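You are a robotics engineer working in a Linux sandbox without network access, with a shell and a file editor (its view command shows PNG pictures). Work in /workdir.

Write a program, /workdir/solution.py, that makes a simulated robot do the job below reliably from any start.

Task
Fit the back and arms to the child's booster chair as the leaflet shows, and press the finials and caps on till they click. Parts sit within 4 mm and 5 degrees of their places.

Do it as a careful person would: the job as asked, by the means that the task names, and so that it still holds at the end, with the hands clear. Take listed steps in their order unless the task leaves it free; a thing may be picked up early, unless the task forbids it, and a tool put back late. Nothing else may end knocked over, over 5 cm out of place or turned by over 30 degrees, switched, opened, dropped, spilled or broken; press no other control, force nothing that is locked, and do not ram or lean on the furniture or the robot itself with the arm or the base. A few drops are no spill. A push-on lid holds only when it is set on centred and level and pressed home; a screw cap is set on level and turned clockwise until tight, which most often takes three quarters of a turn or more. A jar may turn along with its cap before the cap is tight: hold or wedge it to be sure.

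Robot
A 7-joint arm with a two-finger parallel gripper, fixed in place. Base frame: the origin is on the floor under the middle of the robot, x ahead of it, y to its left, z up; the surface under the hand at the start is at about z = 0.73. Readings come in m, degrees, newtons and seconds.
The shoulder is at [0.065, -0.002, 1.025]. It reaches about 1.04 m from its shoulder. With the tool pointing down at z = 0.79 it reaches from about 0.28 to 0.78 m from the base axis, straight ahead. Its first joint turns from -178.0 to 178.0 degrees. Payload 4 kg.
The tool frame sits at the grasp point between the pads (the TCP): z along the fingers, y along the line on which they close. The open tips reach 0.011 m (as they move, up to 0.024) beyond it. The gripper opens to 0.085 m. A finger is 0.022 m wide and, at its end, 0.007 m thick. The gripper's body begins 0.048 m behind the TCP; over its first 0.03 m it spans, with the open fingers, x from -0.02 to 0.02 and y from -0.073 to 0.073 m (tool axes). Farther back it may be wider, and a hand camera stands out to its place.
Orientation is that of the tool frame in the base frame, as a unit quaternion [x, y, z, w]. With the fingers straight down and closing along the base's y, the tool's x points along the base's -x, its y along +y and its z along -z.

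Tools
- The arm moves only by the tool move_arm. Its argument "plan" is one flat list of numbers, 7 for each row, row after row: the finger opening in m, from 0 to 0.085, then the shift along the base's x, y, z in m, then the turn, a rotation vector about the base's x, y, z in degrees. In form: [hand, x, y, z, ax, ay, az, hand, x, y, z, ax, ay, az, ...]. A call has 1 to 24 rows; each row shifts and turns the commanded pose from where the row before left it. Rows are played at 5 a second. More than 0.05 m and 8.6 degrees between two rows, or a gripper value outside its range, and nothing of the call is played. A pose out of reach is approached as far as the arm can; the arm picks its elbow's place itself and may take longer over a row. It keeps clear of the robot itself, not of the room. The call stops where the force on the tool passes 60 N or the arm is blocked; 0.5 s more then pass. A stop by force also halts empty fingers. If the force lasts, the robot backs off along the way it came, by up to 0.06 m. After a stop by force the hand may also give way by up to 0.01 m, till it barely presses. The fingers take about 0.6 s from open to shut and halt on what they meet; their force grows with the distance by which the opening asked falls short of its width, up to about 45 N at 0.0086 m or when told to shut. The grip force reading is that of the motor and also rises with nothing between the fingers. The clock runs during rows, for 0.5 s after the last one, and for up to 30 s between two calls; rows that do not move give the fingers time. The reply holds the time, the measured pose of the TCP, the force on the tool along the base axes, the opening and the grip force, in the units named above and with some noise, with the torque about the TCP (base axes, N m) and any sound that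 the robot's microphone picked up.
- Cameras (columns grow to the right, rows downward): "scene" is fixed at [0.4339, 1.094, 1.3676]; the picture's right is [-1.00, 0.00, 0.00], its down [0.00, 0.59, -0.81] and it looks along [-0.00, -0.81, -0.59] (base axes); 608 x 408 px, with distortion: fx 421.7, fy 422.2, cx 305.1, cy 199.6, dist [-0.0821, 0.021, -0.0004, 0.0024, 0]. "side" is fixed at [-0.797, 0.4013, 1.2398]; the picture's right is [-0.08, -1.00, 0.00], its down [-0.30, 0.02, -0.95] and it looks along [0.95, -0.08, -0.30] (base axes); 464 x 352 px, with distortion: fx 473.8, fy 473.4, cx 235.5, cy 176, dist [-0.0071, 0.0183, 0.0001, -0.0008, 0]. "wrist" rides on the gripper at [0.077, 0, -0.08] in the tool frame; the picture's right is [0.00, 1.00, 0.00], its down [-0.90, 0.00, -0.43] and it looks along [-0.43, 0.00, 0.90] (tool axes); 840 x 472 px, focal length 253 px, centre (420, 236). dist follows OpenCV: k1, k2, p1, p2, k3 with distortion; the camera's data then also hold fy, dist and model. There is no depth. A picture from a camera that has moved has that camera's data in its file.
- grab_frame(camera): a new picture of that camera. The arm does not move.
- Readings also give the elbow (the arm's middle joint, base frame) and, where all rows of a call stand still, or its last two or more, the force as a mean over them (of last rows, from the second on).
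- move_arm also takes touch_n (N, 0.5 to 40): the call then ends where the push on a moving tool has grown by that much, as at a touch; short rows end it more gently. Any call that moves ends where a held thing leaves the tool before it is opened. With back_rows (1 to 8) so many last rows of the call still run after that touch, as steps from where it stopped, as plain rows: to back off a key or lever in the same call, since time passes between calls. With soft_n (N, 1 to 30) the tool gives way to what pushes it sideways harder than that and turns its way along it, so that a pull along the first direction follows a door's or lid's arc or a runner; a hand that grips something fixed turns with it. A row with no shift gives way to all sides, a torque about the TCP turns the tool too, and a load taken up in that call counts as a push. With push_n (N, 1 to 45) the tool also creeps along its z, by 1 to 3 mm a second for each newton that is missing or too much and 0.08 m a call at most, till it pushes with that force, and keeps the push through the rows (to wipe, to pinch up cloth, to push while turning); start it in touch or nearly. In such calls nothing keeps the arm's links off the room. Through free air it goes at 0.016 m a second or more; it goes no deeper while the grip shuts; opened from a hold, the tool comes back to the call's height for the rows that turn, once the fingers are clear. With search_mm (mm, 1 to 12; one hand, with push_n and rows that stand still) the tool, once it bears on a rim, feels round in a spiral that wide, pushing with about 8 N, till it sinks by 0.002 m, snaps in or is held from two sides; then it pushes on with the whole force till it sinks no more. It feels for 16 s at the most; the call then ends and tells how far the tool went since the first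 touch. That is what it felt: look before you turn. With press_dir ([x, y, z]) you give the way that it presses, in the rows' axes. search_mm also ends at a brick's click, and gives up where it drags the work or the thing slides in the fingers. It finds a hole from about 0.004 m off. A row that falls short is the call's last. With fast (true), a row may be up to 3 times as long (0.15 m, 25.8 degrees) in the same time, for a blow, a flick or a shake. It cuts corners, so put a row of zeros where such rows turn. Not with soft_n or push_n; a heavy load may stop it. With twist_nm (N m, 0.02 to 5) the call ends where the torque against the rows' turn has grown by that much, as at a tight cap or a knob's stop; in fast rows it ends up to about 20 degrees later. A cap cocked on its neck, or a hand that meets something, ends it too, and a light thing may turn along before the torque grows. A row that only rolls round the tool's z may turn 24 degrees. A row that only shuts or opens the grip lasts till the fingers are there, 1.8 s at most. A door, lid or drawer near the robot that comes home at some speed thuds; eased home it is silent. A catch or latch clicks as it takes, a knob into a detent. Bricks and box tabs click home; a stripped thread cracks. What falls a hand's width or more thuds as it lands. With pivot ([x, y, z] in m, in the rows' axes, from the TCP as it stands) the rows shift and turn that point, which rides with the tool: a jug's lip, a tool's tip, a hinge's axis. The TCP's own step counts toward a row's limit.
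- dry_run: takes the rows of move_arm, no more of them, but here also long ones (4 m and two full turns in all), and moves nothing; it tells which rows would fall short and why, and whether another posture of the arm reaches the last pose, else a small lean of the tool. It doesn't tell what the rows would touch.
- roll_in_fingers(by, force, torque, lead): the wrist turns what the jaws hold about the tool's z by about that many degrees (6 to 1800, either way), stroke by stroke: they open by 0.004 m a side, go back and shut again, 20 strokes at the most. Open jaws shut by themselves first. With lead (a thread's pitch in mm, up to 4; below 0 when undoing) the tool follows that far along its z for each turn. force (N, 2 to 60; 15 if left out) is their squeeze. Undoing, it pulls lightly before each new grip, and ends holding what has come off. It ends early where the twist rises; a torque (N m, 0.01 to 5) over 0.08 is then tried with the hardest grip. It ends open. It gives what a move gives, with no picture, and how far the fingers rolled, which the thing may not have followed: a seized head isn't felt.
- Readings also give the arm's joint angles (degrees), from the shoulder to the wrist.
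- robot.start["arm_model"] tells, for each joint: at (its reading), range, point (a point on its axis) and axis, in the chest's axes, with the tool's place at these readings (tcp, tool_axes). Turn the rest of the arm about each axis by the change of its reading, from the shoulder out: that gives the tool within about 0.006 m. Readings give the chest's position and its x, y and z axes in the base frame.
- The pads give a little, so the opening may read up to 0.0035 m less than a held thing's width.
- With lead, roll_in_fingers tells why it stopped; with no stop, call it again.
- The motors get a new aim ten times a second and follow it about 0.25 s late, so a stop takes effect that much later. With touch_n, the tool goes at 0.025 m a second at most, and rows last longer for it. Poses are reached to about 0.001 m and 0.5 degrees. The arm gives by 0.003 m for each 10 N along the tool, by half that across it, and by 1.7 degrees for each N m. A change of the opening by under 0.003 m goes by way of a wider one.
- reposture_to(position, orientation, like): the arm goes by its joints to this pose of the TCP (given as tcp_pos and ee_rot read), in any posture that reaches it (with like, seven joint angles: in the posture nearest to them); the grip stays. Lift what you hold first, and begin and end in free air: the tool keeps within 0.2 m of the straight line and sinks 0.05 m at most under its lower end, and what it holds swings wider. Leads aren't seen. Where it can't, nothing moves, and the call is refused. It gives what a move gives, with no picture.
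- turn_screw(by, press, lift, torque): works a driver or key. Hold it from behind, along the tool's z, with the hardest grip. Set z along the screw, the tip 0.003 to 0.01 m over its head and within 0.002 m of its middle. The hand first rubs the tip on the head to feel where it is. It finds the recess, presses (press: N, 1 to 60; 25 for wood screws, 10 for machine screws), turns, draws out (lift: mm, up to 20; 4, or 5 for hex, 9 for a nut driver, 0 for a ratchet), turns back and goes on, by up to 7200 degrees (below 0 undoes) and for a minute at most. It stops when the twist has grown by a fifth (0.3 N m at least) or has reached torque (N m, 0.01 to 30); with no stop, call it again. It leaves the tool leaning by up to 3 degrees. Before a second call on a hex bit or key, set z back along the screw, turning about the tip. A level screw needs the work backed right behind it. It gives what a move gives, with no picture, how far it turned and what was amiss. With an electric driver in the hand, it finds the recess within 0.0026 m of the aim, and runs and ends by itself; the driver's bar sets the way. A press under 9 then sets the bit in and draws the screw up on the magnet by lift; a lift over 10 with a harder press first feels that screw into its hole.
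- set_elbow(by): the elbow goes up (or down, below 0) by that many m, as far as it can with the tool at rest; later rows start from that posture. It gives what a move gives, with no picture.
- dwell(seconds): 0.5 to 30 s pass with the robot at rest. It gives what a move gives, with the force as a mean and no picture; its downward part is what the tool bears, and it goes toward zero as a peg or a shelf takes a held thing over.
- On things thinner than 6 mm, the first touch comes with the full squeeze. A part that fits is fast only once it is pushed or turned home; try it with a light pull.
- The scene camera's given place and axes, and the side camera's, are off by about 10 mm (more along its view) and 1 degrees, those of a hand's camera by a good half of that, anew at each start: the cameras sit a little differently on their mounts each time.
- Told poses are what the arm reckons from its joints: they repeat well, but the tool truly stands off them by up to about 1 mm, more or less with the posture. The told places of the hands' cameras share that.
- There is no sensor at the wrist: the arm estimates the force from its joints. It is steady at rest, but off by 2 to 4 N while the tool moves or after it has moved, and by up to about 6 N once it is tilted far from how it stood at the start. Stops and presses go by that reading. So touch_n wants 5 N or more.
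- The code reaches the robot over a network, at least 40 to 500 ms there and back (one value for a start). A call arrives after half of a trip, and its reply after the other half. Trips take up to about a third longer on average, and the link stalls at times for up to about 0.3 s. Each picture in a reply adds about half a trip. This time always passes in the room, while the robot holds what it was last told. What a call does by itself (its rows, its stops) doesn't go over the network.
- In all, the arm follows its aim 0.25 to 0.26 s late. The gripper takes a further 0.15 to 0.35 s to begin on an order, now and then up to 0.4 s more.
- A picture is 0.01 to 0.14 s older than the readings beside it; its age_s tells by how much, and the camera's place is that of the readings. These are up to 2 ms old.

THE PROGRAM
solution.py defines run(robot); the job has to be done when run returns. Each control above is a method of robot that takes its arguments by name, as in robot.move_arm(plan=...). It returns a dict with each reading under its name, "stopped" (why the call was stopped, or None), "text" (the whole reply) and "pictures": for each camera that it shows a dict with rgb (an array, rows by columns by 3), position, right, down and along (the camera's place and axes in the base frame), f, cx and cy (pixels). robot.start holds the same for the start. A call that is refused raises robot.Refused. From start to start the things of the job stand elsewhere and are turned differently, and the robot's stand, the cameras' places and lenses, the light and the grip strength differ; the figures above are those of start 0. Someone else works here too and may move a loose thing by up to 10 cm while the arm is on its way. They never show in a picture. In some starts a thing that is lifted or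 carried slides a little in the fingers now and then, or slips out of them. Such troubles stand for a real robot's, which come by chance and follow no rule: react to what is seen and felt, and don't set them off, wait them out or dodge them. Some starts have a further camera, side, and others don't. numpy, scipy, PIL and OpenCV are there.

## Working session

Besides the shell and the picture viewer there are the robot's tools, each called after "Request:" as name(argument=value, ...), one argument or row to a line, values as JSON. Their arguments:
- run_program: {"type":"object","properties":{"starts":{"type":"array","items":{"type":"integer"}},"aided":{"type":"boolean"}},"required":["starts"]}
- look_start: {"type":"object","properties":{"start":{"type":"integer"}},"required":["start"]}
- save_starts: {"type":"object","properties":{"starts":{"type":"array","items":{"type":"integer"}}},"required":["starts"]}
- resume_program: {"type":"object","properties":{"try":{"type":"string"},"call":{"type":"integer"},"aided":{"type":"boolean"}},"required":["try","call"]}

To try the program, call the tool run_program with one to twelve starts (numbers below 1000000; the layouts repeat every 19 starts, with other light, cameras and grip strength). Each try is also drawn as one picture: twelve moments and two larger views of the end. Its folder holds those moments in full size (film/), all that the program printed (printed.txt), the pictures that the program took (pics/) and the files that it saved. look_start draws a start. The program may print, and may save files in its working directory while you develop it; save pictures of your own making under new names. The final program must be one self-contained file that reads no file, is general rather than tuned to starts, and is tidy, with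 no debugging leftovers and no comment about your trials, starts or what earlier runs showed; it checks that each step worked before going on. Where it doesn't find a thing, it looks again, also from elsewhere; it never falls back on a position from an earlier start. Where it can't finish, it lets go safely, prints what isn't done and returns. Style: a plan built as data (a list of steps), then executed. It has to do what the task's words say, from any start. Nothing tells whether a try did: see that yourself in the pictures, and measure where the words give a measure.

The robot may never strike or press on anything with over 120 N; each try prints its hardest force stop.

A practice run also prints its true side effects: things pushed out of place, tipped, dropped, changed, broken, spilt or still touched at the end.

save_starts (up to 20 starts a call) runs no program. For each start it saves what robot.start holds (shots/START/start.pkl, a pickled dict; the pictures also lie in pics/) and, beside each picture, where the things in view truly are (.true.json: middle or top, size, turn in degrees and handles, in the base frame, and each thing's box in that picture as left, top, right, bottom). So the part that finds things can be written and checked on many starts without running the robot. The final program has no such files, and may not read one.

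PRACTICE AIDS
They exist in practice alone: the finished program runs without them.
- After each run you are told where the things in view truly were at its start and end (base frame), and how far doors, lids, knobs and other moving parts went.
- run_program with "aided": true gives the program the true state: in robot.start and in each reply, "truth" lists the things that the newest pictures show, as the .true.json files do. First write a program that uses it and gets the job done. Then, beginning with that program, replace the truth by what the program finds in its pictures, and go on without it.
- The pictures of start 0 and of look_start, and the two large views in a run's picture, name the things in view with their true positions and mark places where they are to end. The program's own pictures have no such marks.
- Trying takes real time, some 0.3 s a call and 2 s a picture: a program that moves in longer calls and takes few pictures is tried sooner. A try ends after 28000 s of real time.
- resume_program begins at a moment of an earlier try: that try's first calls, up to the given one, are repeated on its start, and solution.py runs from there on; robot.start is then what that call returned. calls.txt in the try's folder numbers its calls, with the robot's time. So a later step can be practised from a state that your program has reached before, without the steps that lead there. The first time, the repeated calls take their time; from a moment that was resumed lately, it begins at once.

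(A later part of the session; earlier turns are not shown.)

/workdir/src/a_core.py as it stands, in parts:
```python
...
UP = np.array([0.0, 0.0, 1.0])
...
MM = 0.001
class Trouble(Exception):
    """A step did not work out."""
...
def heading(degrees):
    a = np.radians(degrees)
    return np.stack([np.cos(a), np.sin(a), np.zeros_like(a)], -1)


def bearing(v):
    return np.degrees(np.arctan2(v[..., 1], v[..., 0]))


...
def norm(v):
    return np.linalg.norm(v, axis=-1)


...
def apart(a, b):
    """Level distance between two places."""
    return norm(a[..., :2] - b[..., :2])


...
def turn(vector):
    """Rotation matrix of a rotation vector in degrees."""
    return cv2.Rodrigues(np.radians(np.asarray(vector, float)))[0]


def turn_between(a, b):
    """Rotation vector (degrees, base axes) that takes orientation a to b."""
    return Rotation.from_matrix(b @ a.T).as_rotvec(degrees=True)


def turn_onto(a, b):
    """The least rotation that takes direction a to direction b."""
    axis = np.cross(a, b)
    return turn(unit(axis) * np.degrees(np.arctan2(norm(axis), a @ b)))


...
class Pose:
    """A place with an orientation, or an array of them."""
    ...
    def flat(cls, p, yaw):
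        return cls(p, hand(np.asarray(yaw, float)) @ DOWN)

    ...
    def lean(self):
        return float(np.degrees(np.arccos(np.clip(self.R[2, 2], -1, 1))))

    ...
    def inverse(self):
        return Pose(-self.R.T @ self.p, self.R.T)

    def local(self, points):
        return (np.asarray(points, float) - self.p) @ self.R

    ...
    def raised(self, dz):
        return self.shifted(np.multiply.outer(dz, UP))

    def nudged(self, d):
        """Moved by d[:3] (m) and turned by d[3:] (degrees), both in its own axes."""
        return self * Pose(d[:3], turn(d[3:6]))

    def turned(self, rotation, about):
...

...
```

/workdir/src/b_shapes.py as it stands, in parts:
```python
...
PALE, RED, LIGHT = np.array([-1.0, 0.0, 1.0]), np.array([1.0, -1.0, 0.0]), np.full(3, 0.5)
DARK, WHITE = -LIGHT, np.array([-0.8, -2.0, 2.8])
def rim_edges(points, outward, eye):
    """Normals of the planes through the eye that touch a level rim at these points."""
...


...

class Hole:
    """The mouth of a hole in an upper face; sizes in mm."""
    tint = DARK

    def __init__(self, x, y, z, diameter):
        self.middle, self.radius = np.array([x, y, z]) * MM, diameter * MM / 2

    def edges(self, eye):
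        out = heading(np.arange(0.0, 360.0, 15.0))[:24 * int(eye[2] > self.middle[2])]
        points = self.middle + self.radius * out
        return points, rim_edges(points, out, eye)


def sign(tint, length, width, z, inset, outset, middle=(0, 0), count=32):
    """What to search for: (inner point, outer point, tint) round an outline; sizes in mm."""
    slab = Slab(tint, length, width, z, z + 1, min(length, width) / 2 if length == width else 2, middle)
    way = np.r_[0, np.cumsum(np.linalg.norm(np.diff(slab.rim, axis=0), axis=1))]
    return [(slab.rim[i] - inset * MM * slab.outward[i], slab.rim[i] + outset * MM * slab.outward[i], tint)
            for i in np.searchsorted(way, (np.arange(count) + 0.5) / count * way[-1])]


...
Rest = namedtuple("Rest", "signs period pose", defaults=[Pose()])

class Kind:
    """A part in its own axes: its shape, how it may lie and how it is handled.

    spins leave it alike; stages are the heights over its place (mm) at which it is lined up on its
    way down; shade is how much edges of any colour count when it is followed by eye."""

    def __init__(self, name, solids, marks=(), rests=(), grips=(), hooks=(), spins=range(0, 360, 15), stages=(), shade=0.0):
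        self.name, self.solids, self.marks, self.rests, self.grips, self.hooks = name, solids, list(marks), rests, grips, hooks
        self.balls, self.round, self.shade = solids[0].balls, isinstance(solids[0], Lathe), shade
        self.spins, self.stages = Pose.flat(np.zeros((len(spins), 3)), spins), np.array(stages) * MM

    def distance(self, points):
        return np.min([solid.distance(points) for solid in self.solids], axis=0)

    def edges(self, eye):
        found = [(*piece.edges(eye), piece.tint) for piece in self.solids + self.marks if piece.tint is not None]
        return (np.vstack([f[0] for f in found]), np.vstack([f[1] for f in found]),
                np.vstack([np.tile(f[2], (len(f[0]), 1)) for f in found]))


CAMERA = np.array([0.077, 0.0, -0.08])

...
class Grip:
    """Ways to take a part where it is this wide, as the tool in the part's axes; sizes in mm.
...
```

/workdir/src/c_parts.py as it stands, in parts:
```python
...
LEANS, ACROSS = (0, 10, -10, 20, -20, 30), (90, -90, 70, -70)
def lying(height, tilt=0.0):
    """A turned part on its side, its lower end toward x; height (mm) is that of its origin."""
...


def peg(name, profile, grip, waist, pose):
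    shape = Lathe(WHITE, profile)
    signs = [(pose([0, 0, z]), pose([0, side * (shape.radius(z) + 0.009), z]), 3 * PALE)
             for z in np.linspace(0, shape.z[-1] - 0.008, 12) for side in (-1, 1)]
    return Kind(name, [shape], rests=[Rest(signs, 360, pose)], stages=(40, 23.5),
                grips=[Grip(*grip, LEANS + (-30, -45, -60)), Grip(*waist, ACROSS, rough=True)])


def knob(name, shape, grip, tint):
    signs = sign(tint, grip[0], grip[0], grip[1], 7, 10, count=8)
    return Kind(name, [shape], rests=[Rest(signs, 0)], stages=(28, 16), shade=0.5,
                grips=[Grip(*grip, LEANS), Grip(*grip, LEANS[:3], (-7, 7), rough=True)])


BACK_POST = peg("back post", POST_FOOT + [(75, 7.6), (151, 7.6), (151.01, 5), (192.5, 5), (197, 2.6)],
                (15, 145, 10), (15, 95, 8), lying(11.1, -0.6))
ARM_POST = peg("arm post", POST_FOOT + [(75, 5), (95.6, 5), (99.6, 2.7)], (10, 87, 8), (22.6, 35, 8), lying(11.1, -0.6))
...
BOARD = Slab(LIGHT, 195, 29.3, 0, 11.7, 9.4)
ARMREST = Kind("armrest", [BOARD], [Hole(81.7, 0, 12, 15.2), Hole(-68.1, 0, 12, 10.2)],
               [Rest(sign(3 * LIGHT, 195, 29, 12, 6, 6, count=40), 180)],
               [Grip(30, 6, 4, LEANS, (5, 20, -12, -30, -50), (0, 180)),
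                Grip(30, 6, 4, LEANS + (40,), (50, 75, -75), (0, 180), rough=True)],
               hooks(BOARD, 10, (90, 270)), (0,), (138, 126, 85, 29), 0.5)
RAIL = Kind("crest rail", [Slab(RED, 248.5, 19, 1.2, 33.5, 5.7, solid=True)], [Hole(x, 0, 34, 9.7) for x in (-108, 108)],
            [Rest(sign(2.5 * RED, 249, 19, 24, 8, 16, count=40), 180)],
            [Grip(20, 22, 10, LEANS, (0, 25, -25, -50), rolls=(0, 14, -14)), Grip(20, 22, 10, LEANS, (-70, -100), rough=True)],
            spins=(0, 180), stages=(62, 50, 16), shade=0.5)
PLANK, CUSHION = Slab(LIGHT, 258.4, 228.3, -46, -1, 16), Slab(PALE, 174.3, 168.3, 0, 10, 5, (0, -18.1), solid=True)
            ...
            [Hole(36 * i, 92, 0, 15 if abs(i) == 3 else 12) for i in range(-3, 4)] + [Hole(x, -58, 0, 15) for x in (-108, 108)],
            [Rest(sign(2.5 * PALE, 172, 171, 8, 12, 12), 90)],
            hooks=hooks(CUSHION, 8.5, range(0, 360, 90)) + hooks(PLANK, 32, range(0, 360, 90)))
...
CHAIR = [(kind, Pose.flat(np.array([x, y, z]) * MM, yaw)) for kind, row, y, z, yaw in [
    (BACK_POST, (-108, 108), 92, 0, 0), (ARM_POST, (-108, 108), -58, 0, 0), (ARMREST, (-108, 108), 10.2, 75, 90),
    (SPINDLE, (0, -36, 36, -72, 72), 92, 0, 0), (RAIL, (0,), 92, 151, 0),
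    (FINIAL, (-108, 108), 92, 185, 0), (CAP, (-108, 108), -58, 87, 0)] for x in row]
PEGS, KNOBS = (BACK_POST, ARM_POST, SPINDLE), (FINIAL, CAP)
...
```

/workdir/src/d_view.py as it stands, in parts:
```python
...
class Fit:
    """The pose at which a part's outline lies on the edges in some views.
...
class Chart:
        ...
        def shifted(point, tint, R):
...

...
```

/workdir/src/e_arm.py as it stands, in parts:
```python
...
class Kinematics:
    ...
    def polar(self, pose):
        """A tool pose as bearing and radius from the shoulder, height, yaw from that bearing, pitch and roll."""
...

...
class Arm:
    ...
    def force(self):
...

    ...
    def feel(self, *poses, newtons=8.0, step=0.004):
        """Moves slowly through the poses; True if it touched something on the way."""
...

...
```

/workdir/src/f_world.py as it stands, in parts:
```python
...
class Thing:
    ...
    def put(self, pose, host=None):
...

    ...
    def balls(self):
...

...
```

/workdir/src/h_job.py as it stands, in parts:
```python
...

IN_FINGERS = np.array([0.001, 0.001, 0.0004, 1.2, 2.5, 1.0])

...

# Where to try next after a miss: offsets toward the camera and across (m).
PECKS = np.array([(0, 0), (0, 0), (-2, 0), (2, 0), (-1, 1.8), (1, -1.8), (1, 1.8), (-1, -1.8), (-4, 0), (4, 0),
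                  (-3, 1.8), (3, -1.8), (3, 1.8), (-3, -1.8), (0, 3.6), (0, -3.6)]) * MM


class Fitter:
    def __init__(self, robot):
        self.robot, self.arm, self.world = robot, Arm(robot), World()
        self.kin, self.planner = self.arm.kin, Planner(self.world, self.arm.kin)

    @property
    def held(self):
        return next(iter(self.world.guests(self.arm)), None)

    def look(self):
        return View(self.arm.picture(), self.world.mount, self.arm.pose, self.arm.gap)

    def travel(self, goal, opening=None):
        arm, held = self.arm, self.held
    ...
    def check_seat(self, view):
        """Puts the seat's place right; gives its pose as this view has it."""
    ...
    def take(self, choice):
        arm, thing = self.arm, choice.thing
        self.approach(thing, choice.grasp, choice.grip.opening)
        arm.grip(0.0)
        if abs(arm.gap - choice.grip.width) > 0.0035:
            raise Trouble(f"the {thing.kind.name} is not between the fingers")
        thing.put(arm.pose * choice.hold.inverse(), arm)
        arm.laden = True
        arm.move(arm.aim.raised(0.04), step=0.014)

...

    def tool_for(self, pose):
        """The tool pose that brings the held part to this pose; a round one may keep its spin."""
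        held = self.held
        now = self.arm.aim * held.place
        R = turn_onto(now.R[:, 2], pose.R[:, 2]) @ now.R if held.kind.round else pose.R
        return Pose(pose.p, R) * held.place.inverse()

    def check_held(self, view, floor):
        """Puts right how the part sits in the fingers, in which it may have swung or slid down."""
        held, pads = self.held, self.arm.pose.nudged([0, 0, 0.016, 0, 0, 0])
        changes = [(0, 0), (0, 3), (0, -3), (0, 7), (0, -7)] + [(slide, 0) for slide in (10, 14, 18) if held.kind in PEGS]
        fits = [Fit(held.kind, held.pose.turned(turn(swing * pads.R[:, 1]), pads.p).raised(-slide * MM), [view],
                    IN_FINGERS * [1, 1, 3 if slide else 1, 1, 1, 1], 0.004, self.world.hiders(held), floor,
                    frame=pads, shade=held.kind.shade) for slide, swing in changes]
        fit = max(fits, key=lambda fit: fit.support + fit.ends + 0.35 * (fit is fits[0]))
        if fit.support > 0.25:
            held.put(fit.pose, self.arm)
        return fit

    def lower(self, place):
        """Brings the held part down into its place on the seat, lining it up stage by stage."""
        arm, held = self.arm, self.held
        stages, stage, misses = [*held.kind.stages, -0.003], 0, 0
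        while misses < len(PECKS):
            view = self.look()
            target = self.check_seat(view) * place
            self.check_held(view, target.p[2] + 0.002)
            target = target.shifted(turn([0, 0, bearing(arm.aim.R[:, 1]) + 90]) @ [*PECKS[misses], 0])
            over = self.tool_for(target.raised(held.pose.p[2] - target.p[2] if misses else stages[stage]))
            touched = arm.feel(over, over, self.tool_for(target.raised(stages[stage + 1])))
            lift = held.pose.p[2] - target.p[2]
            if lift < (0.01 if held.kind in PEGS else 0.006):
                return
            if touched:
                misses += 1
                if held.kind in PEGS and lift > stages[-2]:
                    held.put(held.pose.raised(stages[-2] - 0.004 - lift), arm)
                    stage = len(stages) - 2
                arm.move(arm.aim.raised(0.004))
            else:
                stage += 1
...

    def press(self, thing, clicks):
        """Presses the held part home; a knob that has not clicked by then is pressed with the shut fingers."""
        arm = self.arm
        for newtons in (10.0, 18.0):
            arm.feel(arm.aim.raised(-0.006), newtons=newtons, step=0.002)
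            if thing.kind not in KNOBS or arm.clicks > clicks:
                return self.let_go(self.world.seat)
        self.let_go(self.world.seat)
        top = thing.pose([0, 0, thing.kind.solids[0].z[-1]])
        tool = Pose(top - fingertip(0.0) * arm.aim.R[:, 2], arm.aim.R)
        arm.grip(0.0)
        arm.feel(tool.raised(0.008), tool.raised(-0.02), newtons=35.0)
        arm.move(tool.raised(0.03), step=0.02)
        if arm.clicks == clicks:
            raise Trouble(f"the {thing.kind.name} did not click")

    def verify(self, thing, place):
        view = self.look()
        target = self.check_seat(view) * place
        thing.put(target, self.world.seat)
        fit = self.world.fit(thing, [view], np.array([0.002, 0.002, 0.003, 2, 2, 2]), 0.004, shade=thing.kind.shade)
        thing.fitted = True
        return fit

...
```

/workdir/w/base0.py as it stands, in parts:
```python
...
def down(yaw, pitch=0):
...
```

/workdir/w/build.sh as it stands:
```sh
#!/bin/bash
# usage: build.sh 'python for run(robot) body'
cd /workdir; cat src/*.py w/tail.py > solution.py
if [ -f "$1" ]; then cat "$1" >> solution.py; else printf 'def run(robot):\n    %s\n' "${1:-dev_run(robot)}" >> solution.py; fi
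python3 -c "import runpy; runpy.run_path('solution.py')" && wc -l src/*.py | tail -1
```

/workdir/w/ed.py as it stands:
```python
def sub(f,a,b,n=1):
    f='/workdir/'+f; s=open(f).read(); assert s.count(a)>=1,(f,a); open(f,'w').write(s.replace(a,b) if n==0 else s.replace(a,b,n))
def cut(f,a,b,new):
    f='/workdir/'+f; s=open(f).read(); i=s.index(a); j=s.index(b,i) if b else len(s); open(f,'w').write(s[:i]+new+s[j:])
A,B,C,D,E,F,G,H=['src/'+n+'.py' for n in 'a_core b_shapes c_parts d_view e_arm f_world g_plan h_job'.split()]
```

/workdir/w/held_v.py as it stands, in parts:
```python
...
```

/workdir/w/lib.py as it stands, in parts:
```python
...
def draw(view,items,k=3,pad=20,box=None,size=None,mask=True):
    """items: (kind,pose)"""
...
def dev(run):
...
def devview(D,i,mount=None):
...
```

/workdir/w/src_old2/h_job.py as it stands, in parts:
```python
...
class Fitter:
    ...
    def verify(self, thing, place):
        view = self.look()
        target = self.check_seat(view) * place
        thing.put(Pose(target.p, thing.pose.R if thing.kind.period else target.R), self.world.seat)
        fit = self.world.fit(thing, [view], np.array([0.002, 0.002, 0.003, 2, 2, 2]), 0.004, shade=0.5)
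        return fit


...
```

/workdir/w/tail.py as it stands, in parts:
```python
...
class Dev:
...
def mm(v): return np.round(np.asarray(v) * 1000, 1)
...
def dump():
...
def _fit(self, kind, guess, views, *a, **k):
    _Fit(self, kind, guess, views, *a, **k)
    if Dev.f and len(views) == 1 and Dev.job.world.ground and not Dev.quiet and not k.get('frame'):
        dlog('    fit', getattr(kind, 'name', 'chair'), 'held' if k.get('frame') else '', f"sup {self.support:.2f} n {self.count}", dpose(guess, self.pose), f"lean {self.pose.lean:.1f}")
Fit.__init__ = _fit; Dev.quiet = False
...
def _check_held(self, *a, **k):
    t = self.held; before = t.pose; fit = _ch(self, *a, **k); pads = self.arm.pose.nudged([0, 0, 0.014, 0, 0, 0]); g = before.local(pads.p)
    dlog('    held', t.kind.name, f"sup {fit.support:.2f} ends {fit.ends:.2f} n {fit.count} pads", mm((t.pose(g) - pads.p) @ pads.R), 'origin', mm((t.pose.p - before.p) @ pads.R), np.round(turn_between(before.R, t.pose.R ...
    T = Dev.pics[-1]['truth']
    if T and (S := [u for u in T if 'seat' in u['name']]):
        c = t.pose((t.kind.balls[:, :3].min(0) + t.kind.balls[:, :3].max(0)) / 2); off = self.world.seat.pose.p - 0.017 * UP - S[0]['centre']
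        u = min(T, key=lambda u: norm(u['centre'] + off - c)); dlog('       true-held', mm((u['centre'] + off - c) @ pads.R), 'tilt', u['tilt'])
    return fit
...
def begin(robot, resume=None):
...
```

```bash
cd /workdir; cp -r src w/src_old4; cat > w/t.py <<'E'
from ed import *
cut(B,'class Hole:','def sign(','''class Ring:
    """A level edge on an upper face, such as a hole's mouth, within span degrees of the eye's side; sizes in mm."""

    def __init__(self, x, y, z, diameter, tint=DARK, span=180):
        self.middle, self.radius, self.tint, self.span = np.array([x, y, z]) * MM, diameter * MM / 2, tint, span

    def edges(self, eye):
        angles = np.linspace(-self.span, self.span, 24, endpoint=False)[:24 * int(eye[2] > self.middle[2])]
        out = heading(angles + self.span / 24 + bearing(eye - self.middle))
        points = self.middle + self.radius * out
        return points, rim_edges(points, out, eye)


class Foot:
    """The near side of a peg's lower end, which stands out against a dark hole."""
    tint = LIGHT

    def __init__(self, shape):
        self.shape = shape

    def edges(self, eye):
        points, normals = self.shape.edges(eye)
        keep = (points[:, 2] < 0.035) & (normals @ heading(bearing(eye)) > 0.55)
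        return points[keep], normals[keep]


class Outline:
    """The edges of some shapes together, each point with its tint."""

    def __init__(self, *pieces):
        self.pieces = [piece for piece in pieces if piece.tint is not None]

    def edges(self, eye):
        found = [(*piece.edges(eye), piece.tint) for piece in self.pieces]
        return (np.vstack([f[0] for f in found]), np.vstack([f[1] for f in found]),
                np.vstack([np.tile(f[2], (len(f[0]), 1)) for f in found]))


''')
cut(B,'class Kind:','CAMERA =','''class Kind(Outline):
    """A part in its own axes: its shape, how it may lie and how it is handled.

    marks show on it where it lies and rims in the hand; spins leave it alike; stages are the heights
    over its place (mm) at which it is lined up on its way down."""

    def __init__(self, name, solids, marks=(), rims=(), rests=(), grips=(), hooks=(), spins=range(0, 360, 15), stages=()):
        super().__init__(*solids, *marks)
        self.name, self.solids, self.rests, self.grips, self.hooks = name, solids, rests, grips, hooks
        self.balls, self.round, self.in_hand = solids[0].balls, isinstance(solids[0], Lathe), Outline(*solids, *rims)
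        self.spins, self.stages = Pose.flat(np.zeros((len(spins), 3)), spins), np.array(stages) * MM

    def distance(self, points):
        return np.min([solid.distance(points) for solid in self.solids], axis=0)


''')
sub(C,'Hole(','Ring(',0)
sub(C,'def peg(name, profile, grip, waist, pose):','def peg(name, profile, grip, waist, pose, rims=()):')
sub(C,'rests=[Rest(signs, 360, pose)], stages=(40, 23.5),','rims=rims, rests=[Rest(signs, 360, pose)], stages=(42, 29),')
sub(C,'stages=(28, 16), shade=0.5,','stages=(28, 16),')
sub(C,'(15, 95, 8), lying(11.1, -0.6))','(15, 95, 8), lying(11.1, -0.6), [Ring(0, 0, 75, 23.8, DARK, 75), Ring(0, 0, 75, 15.2, LIGHT, 75)])')
sub(C,'''               [Rest(sign(3 * LIGHT, 195, 29, 12, 6, 6, count=40), 180)],
               [Grip(30, 6, 4, LEANS, (5, 20, -12, -30, -50), (0, 180)),
                Grip(30, 6, 4, LEANS + (40,), (50, 75, -75), (0, 180), rough=True)],
               hooks(BOARD, 10, (90, 270)), (0,), (138, 126, 85, 29), 0.5)''','''               rests=[Rest(sign(3 * LIGHT, 195, 29, 12, 6, 6, count=40), 180)],
               grips=[Grip(30, 6, 4, LEANS, (5, 20, -12, -30, -50), (0, 180)),
                      Grip(30, 6, 4, LEANS + (40,), (50, 75, -75), (0, 180), rough=True)],
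               hooks=hooks(BOARD, 10, (90, 270)), spins=(0,), stages=(138, 126, 85, 68, 48, 29, 16))''')
sub(C,'''            [Rest(sign(2.5 * RED, 249, 19, 24, 8, 16, count=40), 180)],
            [Grip(20, 22, 10, LEANS, (0, 25, -25, -50), rolls=(0, 14, -14)), Grip(20, 22, 10, LEANS, (-70, -100), rough=True)],
            spins=(0, 180), stages=(62, 50, 16), shade=0.5)''','''            rests=[Rest(sign(2.5 * RED, 249, 19, 24, 8, 16, count=40), 180)],
            grips=[Grip(20, 22, 10, LEANS, (0, 25, -25, -50), rolls=(0, 14, -14)), Grip(20, 22, 10, LEANS, (-70, -100), rough=True)],
            spins=(0, 180), stages=(62, 50, 34, 16))''')
sub(C,'            [Rest(sign(2.5 * PALE','            rests=[Rest(sign(2.5 * PALE')
sub(H,'IN_FINGERS = np.array([0.001, 0.001, 0.0004, 1.2, 2.5, 1.0])','''# How far a held part may be off, along and about the tool's axes at the pads.
PEG_PLAY = np.array([0.001, 0.001, 0.0004, 1.2, 2.5, 1.0])
BAR_PLAY = np.array([0.0003, 0.001, 0.0015, 1.2, 2.5, 1.0])
KNOB_PLAY = np.array([0.0007, 0.001, 0.001, 0, 0, 0])
SWING = np.array([0, 0, 0, 0, 2.0, 0])''')
cut(H,'# Where to try next','class Fitter','''# Where to try next after a miss: offsets toward the camera and across (m).
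PECKS = np.array([(0, 0), (0, 0), (1.5, 0), (-1.5, 0), (0, 1.5), (0, -1.5), (3, 0), (-3, 0),
                  (2, 2), (-2, -2), (2, -2), (-2, 2)]) * MM


''')
sub(H,'''    def look(self):
        return''','''    def look(self):
        """A picture from the hand; the next move starts from where the hand truly is."""
        self.arm.aim = self.arm.pose
        return''')
sub(H,'''        thing.put(arm.pose * choice.hold.inverse(), arm)
''','''        aimed = thing.pose * choice.grasp
        off = np.r_[arm.pose.local(aimed.p), turn_between(arm.pose.R, aimed.R) @ arm.pose.R] * [1, 0, 1, 0, 1, 0]
        thing.put(arm.pose.nudged(off) * choice.hold.inverse(), arm)
''')
cut(H,'    def tool_for(','    def press(','''    def tool_for(self, pose):
        """The tool pose that brings the held part to this pose; a round one keeps its spin and a slight lean."""
        held = self.held
        now = self.arm.aim * held.place
        if held.kind.round:
            foot = held.kind.solids[0].z[0] * UP
            R = now.R if now.lean < 1.5 else turn_onto(now.R[:, 2], pose.R[:, 2]) @ now.R
            pose = Pose(pose(foot) - R @ foot, R)
        return pose * held.place.inverse()

    def check_held(self, view, floor, slides=()):
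        """Puts right how the part sits in the fingers, in which it may have swung, or slid down by one of the slides."""
        held, kind, pads = self.held, self.held.kind, self.arm.pose.nudged([0, 0, 0.017, 0, 0, 0])
        play, hiders = PEG_PLAY if kind in PEGS else KNOB_PLAY if kind in KNOBS else BAR_PLAY, self.world.hiders(held)

        def rated(slide, swing):
            guess = held.pose.turned(turn(swing * pads.R[:, 1]), pads.p).raised(-slide)
            fit = Fit(kind.in_hand, guess, [view], np.maximum(play, [0, 0, 0.0025 * bool(slide), 0, 0, 0]), 0.003, hiders, floor,
                      frame=pads, shade=1.0 if kind in PEGS else 0.5)
            return (fit.support - 0.35) * fit.count - 3 * bool(slide or swing) - 6 * (abs(swing) > 10), fit

        swings = np.outer([2.5, 5, 8, 12, 16, 20, 25, 30] * (kind not in KNOBS), [1, -1]).ravel()
        fits = [rated(0, 0)] + [rated(slide, 0) for slide in slides] + [rated(0, swing) for swing in swings[:6]]
        if max(fit.support for _, fit in fits) < 0.6:
            fits += [rated(0, swing) for swing in swings[6:]]
        fit = max(fits, key=lambda f: f[0])[1]
        if fit.support > 0.25:
            held.put(fit.pose, self.arm)
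        if kind in PEGS and held.pose.p[2] > floor + 0.02:
            held.put(Fit(Outline(Foot(kind.solids[0])), held.pose, [view], SWING, 0.004, hiders, frame=pads).pose, self.arm)
        return fit

    def sight(self, place, slides=()):
        """Looks at the seat and the held part; gives the part's target and how high its highest end is over it."""
        view, held = self.look(), self.held
        target = self.check_seat(view) * place
        self.check_held(view, target.p[2] + 0.002, slides)
        points = held.kind.balls[:, :3]
        return target, (held.pose(points) - target(points))[:, 2].max()

    def lower(self, place):
        """Brings the held part down into its place on the seat, lining it up stage by stage."""
        arm, held = self.arm, self.held
        stages, stage, pecks = [*held.kind.stages, -0.006], 0, list(PECKS)
        target, lift = self.sight(place, (0.006, 0.012, 0.018) if held.kind in PEGS else (0.005,))
        while pecks:
            aside = turn([0, 0, bearing(arm.aim.R[:, 1]) + 90]) @ [*pecks[0], 0]
            over, under = (self.tool_for(target.shifted(aside).raised(height)) for height in stages[stage:stage + 2])
            touched = arm.feel(over, over, under, newtons=9.0, step=0.003) or arm.force[2] > 7
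            rim = held.pose.p[2] - target.p[2] - 0.0185
            if touched and held.kind in PEGS and rim > 0.004:
                held.put(held.pose.raised(-rim), arm)
            target, lift = self.sight(place)
            if touched and lift < (0.015 if held.kind in PEGS else 0.005):
                return
            if not touched and stage + 2 < len(stages) and lift < stages[stage + 1] + 0.005:
                stage += 1
                continue
            pecks.pop(0)
            arm.feel(self.tool_for(held.pose.raised(0.003)), self.tool_for(target.raised(stages[stage])), newtons=15.0)
            target, lift = self.sight(place)
        raise Trouble(f"the {held.kind.name} does not go into its place")

''')
sub(H,', 0.004, shade=thing.kind.shade)',', 0.004, shade=0.5)')
sub('w/tail.py',"'origin', mm((t.pose.p - before.p) @ pads.R)","'origin', mm((t.pose.p - before.p) @ pads.R)")
sub('w/tail.py',"getattr(kind, 'name', 'chair')","getattr(kind, 'name', 'chair')")
E
cd w; python3 t.py; cd ..; cat > w/exp1.py <<'E'
def run(robot):
    job = begin(robot, ("021_start60", 45)); arm, W = job.arm, job.world
    try:
        held = job.held
        place = min((p for k, p in CHAIR if k is ARMREST), key=lambda p: apart((W.seat.pose * p).p, held.pose.p))
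        def err(target):
            T = Dev.pics[-1]['truth']; S = [u for u in T if 'seat' in u['name']][0]; off = W.seat.pose.p - 0.017 * UP - S['centre']
            u = min(T, key=lambda u: norm(u['centre'] + off - held.pose.p)); return target.local(u['centre'] + off - 0.006 * UP), u['tilt']
        target, lift = job.sight(place)
        e, _ = err(target); bias = (e - target.local(held.pose.p)) * [1, 0, 0]; print('bias', mm(bias))
        held.put(held.pose.nudged([*bias, 0, 0, 0]), arm)
        for h in (0.126, 0.085):
            arm.feel(job.tool_for(target.raised(h))); target, lift = job.sight(place)
        for dx, dy, tilt in [(0,0,0),(1,0,0),(-1,0,0),(0,0,2),(0,0,-2),(0,1,0),(0,-1,0),(2,0,0),(-2,0,0),(0,2,0),(0,-2,0),(0,0,4),(0,0,-4),(3,0,0),(-3,0,0)]:
            aim = target.nudged([dx * MM, dy * MM, 0, 0, 0, 0]); aim = aim.turned(turn(tilt * aim.R[:, 1]), aim([0.0817, 0, 0.006]))
            over = job.tool_for(aim.raised(0.085)); out = []
            arm.feel(over, over)
            for h in (0.068, 0.048):
                t = arm.feel(job.tool_for(aim.raised(h)), step=0.003)
                target, lift = job.sight(place); e, tt = err(target); out.append(f"{'T' if t else ''} lift {lift*1000:.0f} lean {held.pose.lean:.1f} true {mm(e)} t{tt}")
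                if abs(held.pose.lean - abs(tilt)) > 3: break
            arm.feel(arm.aim.raised(0.085 - h), newtons=15.0)
            target, lift = job.sight(place); e, tt = err(target)
            post = [u['centre'][2] for u in Dev.pics[-1]['truth'] if 'back post' in u['name']]
            print((dx, dy, tilt), *out, f"| up: lean {held.pose.lean:.1f} t{tt} posts {post} pitch {job.kin.polar(arm.pose)[4]:.0f}")
    except Exception: print(traceback.format_exc())
    dump()
E
w/build.sh w/exp1.py; grep -n "lower (state 45" runs/021_start60/dev.txt; sed -n 128,133p runs/021_start60/calls.txt | cut -c1-100
```

```text
 1601 total
246:[130 258.4] == lower (state 45) 
128 250.6 s move_arm
129 252.7 s set_elbow
130 258.4 s move_arm
131 258.6 s grab_frame
132 261.6 s move_arm
133 261.9 s grab_frame
```

Request:
resume_program(
  try="021_start60",
  call=130,
  aided=true,
)

```text
start 60: the program ran to its end; ended at 412 s after 110 calls; force stops 0; side effects: booster arm0 is still touched; picture: runs/022_start60/film.png
truly, at the start (base frame, m): booster chair seat middle [0.488, 0.411, 0.759], turned -46.0 degrees; chair back post middle [0.673, 0.278, 0.844], turned -48.0 degrees; chair back post middle [0.641, 0.314, 0.844], turned -48.0 degrees; chair arm post middle [0.525, 0.144, 0.795], turned -48.0 degrees; chair arm post middle [0.492, 0.18, 0.795], turned -48.0 degrees; chair spindle middle [0.636, 0.245, 0.826], turned -48.0 degrees; chair spindle middle [0.604, 0.28, 0.826], turned -48.0 degrees; chair spindle middle [0.599, 0.211, 0.826], turned -48.0 degrees; chair spindle middle [0.567, 0.247, 0.826], turned -48.0 degrees; chair spindle middle [0.562, 0.178, 0.826], turned -48.0 degrees; chair armrest middle [0.246, 0.519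, 0.736], turned 58.0 degrees; chair armrest middle [0.407, 0.65, 0.736], turned -25.0 degrees; red crest rail middle [0.736, 0.227, 0.747], turned 57.0 degrees; red chair finial middle [0.328, 0.321, 0.741], turned 69.0 degrees; red chair finial middle [0.414, 0.25, 0.741], turned -32.0 degrees; dark armrest cap middle [0.236, 0.374, 0.738], turned 167.0 degrees
truly, at the end (base frame, m): booster chair seat middle [0.454, 0.379, 0.759], turned -46.0 degrees; chair back post middle [0.601, 0.372, 0.796], turned -38.0 degrees; chair back post middle [0.444, 0.521, 0.864], turned 14.0 degrees; chair arm post middle [0.488, 0.261, 0.815], turned -30.0 degrees; chair arm post middle [0.337, 0.416, 0.815], turned -15.0 degrees; chair spindle middle [0.636, 0.245, 0.826], turned -48.0 degrees; chair spindle middle [0.604, 0.28, 0.826], turned -48.0 degrees; chair spindle middle [0.599, 0.211, 0.826], turned -48.0 degrees; chair spindle middle [0.567, 0.247, 0.826], turned -48.0 degrees; chair spindle middle [0.562, 0.178, 0.826], turned -48.0 degrees; chair armrest middle [0.536, 0.309, 0.936], turned -46.0 degrees; chair armrest middle [0.385, 0.463, 0.857], turned -46.0 degrees; red crest rail middle [0.736, 0.227, 0.747], turned 57.0 degrees; red chair finial middle [0.24, 0.444, 0.741], turned 92.0 degrees; red chair finial middle [0.581, 0.101, 0.741], turned -67.0 degrees; dark armrest cap middle [0.236, 0.374, 0.738], turned 167.0 degrees
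bias [ 1.8 -0.  -0. ]
(0, 0, 0)  lift 70 lean 0.6 true [-0.4 -0.6 68.9] t1  lift 58 lean 5.2 true [-2.7  0.2 47.9] t1 | up: lean 3.4 t1 posts [0.864, 0.864] pitch 10
(1, 0, 0)  lift 74 lean 2.6 true [ 0.1  0.1 64.7] t4  lift 56 lean 2.3 true [ 2.2 -0.6 46.2] t7 | up: lean 0.7 t6 posts [0.864, 0.864] pitch 15
(-1, 0, 0)  lift 69 lean 0.6 true [-0.1  0.2 64.8] t7  lift 55 lean 0.9 true [ 0.7  0.8 49. ] t10 | up: lean 1.7 t10 posts [0.884, 0.864] pitch 17
(0, 0, 2)  lift 76 lean 2.7 true [ 0.9  0.9 65.6] t6  lift 54 lean 1.4 true [ 1.7  1.6 44.9] t7 | up: lean 1.0 t7 posts [0.884, 0.864] pitch 14
(0, 0, -2)  lift 77 lean 4.3 true [ 1.4  0.2 64.7] t13  lift 56 lean 4.0 true [ 2.2  0.9 43. ] t14 | up: lean 4.0 t14 posts [0.796, 0.864] pitch 14
(0, 1, 0)  lift 71 lean 0.5 true [ 0.7  1.  61.9] t10  lift 49 lean 0.1 true [ 2.3  2.3 40.2] t9 | up: lean 0.2 t9 posts [0.796, 0.864] pitch 9
(0, -1, 0)  lift 68 lean 0.6 true [ 1.5  0.2 60.8] t10  lift 49 lean 0.2 true [ 2.2 -0.5 41. ] t10 | up: lean 0.1 t10 posts [0.796, 0.864] pitch 10
(2, 0, 0)  lift 69 lean 0.2 true [ 2.9  1.7 60.8] t10  lift 64 lean 6.3 true [ 3.8  0.9 41.1] t9 | up: lean 2.1 t9 posts [0.796, 0.864] pitch 9
(-2, 0, 0)  lift 69 lean 0.2 true [-1.3  1.6 62.8] t7  lift 52 lean 1.6 true [-0.5  0.9 42.1] t7 | up: lean 0.7 t7 posts [0.796, 0.864] pitch 7
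(0, 2, 0)  lift 72 lean 2.4 true [ 1.6  3.  61.7] t7  lift 50 lean 0.5 true [ 2.2  2.3 42. ] t9 | up: lean 1.2 t9 posts [0.796, 0.864] pitch 9
(0, -2, 0)  lift 69 lean 0.9 true [ 0.9 -0.6 60.9] t8  lift 51 lean 1.0 true [ 1.6 -1.2 43.1] t9 | up: lean 0.4 t9 posts [0.796, 0.864] pitch 9
(0, 0, 4)  lift 78 lean 2.5 true [ 1.6  0.3 68. ] t5  lift 56 lean 2.7 true [ 1.5  1.6 46.8] t4 | up: lean 0.7 t4 posts [0.796, 0.864] pitch 3
(0, 0, -4)  lift 64 lean 3.0 true [ 1.6  0.2 56.9] t7  lift 48 lean 1.9 true [ 3.1  0.2 40.2] t8 | up: lean 3.2 t8 posts [0.796, 0.864] pitch 8
(3, 0, 0)  lift 73 lean 2.0 true [ 4.4  0.2 64.9] t5  lift 54 lean 2.2 true [ 5.8  0.3 42.9] t7 | up: lean 0.6 t7 posts [0.796, 0.864] pitch 7
(-3, 0, 0)  lift 70 lean 1.2 true [-1.3  0.2 62.7] t6  lift 50 lean 0.4 true [-0.7  0.8 42.8] t7 | up: lean 0.1 t7 posts [0.796, 0.864] pitch 7
```

```bash
cd /workdir/w; grep -v "PIC\|fit chair" ../runs/022_start60/dev.txt | cut -c1-165 | sed -n 1,42p; cat > t.py <<'E'
from held_v import *
D=dev('022_start60'); row=[]
for k in (3,4,7,10,19):
    v,W=devview(D,k); _,W2=devview(D,k+1); h=W.held; h.place=W2.held.place
    row.append(draw(v,[(h.kind.in_hand,h.pose)],k=2,box=(340,0,500,472),mask=False))
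cv2.imwrite('o.png',np.hstack(row))
E
python3 t.py && echo ok
```

```text
[131   0.0]     held armrest sup 0.64 ends 0.46 n 78 pads [ 0.2 -1.3 -3.5] origin [-0.6 -0.8 -2.3] [-0.1 -2.4  0.8] lean 2.3 z 0.9908
[131   0.0]        true-held [1.4 0.6 0.9] tilt 1
[132 260.5]   move 4 {'touch_n': 8.0} [0.5344 0.9994] [32 13 12  0] F [-1.2, -0.2, -1.6] T [0.08, -0.22, -0.13] gap 30.0
[133 260.5]     held armrest sup 0.76 ends 0.55 n 79 pads [-0.1  0.7  2.7] origin [0.5 0.4 1.6] [ 0.   2.1 -0.6] lean 2.1 z 0.9755
[133 260.5]        true-held [-1.   0.1 -0.9] tilt 3
[134 263.7]   move 10 {'touch_n': 8.0} [0.5334 0.9601] [32 12 10  0] F [-0.5, 0.2, -1.4] T [0.03, -0.07, 0.02] gap 30.0
[135 263.7]     held armrest sup 0.91 ends 0.70 n 79 pads [ 0.  -0.   0.3] origin [-0.  -0.1  0.3] [-0.  -0.1 -0.1] lean 0.0 z 0.9346
[135 263.7]        true-held [-0.5  0.2 -0.6] tilt 1
[136 265.5]   move 2 {'touch_n': 8.0} [0.534  0.9606] [32 12 10 -1] F [-0.9, -0.4, -2.2] T [0.03, -0.12, -0.06] gap 30.0
[137 267.4]   move 6 {'touch_n': 8.0} [0.5349 0.9444] [32 12 10 -1] F [-0.7, -0.4, -0.8] T [0.01, 0.0, -0.16] gap 30.0
[138 267.4]     held armrest sup 0.88 ends 0.69 n 79 pads [-0.  -0.1 -0.5] origin [ 0.2  0.  -0.9] [-0.2  0.8  0.2] lean 0.6 z 0.9197
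[138 267.4]        true-held [-0.7  0.4  0.4] tilt 1
[139 270.0]   move 7 {'touch_n': 8.0} [0.5331 0.9228] [32 12 10  0] F [-1.0, -0.2, -1.4] T [0.11, -0.12, -0.01] gap 30.0
[140 270.0]     held armrest sup 0.83 ends 0.61 n 80 pads [ 0.2  0.7 -5.3] origin [-1.5  0.5 -2.6] [ 0.1 -5.5 -0.3] lean 5.2 z 0.9002
[140 270.0]        true-held [-0.4 -0.2  2. ] tilt 1
[141 273.3]   move 10 {'touch_n': 15.0} [0.5336 0.9608] [32 12 10  0] F [-0.8, -0.1, -2.4] T [0.03, -0.04, -0.22] gap 30.0
[142 273.3]     held armrest sup 0.86 ends 0.56 n 80 pads [-0.1 -0.3  1.5] origin [ 0.3 -0.3  0.5] [-0.1  1.8 -0.1] lean 3.4 z 0.9377
[142 273.3]        true-held [-0.6 -0.4  2.5] tilt 1
[143 275.1]   move 3 {'touch_n': 8.0} [0.535  0.9556] [32 12 13  0] F [-0.9, 0.5, -1.4] T [-0.02, -0.09, -0.25] gap 30.0
[144 277.0]   move 6 {'touch_n': 8.0} [0.5353 0.9385] [32 12 13  0] F [-0.5, 0.5, -1.3] T [-0.09, 0.07, -0.29] gap 30.0
[145 277.0]     held armrest sup 0.85 ends 0.77 n 67 pads [ 0.2  0.1 -4.1] origin [-0.5  0.1 -2.8] [-0.  -2.5  0. ] lean 2.6 z 0.9200
[145 277.0]        true-held [-0.9 -0.   4.8] tilt 4
[146 279.8]   move 8 {'touch_n': 8.0} [0.5358 0.9177] [32 12 16  0] F [-1.6, -0.5, 2.2] T [0.33, -0.13, -0.31] gap 30.0
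[147 279.8]     held armrest sup 0.72 ends 0.58 n 70 pads [-0.  -1.1  0.3] origin [ 0.3 -0.6 -0.7] [-0.6  1.9  0.7] lean 2.3 z 0.9017
[147 279.8]        true-held [-0.1  1.   5.7] tilt 7
[148 283.1]   move 10 {'touch_n': 15.0} [0.5353 0.9528] [32 12 15  0] F [-0.7, -0.3, -1.3] T [0.08, 0.07, -0.21] gap 30.0
[149 283.1]     held armrest sup 0.83 ends 0.71 n 74 pads [ 0.2  1.5 -0.1] origin [-0.3  0.8  1.1] [ 0.7 -2.3 -1.2] lean 0.7 z 0.9353
[149 283.1]        true-held [-0.9 -0.   4.1] tilt 6
[150 284.7]   move 2 {'touch_n': 8.0} [0.5334 0.9526] [32 12 16 -1] F [-0.9, -0.1, -1.1] T [0.04, -0.01, -0.15] gap 30.0
[151 286.7]   move 6 {'touch_n': 8.0} [0.5332 0.9361] [32 12 16 -1] F [-0.5, -0.4, -0.5] T [-0.02, 0.07, 0.02] gap 30.0
[152 286.7]     held armrest sup 0.73 ends 0.63 n 74 pads [0.  0.7 0.2] origin [-0.1  0.5  0.4] [ 0.3 -0.5 -0.3] lean 0.6 z 0.9188
[152 286.7]        true-held [ 0.5 -0.1  3.9] tilt 7
[153 289.3]   move 7 {'touch_n': 8.0} [0.5334 0.9186] [32 11 17  0] F [-0.9, -0.8, 4.4] T [0.25, -0.2, -0.08] gap 30.0
[154 289.3]     held armrest sup 0.67 ends 0.56 n 71 pads [ 0.1  0.5 -1.9] origin [ 0.1  0.2 -2.1] [ 0.2  0.4 -0.4] lean 0.9 z 0.9038
[154 289.3]        true-held [ 0.5 -0.7  5. ] tilt 10
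[155 292.7]   move 10 {'touch_n': 15.0} [0.5334 0.9531] [32 11 17  0] F [-1.1, 0.1, -0.9] T [0.19, -0.04, -0.28] gap 30.0
[156 292.7]     held armrest sup 0.78 ends 0.66 n 71 pads [-0.1 -0.5  0.7] origin [ 0.1 -0.3  0. ] [-0.3  1.3  0.3] lean 1.7 z 0.9380
[156 292.7]        true-held [-0.  -0.7  5.1] tilt 10
[157 294.5]   move 3 {'touch_n': 8.0} [0.5347 0.9547] [32 11 12  0] F [-2.6, 0.4, -2.6] T [-0.03, -0.2, -0.22] gap 30.0
[158 296.5]   move 6 {'touch_n': 8.0} [0.5349 0.9379] [32 11 12  0] F [-1.6, 0.2, -1.6] T [0.01, 0.0, -0.09] gap 30.0
[159 296.5]     held armrest sup 0.81 ends 0.65 n 69 pads [ 0.   0.1 -1.7] origin [-0.   0.2 -1.7] [-0.1 -0.1  0.1] lean 2.7 z 0.9220
[159 296.5]        true-held [ 0.6 -1.   6.1] tilt 6
ok
```

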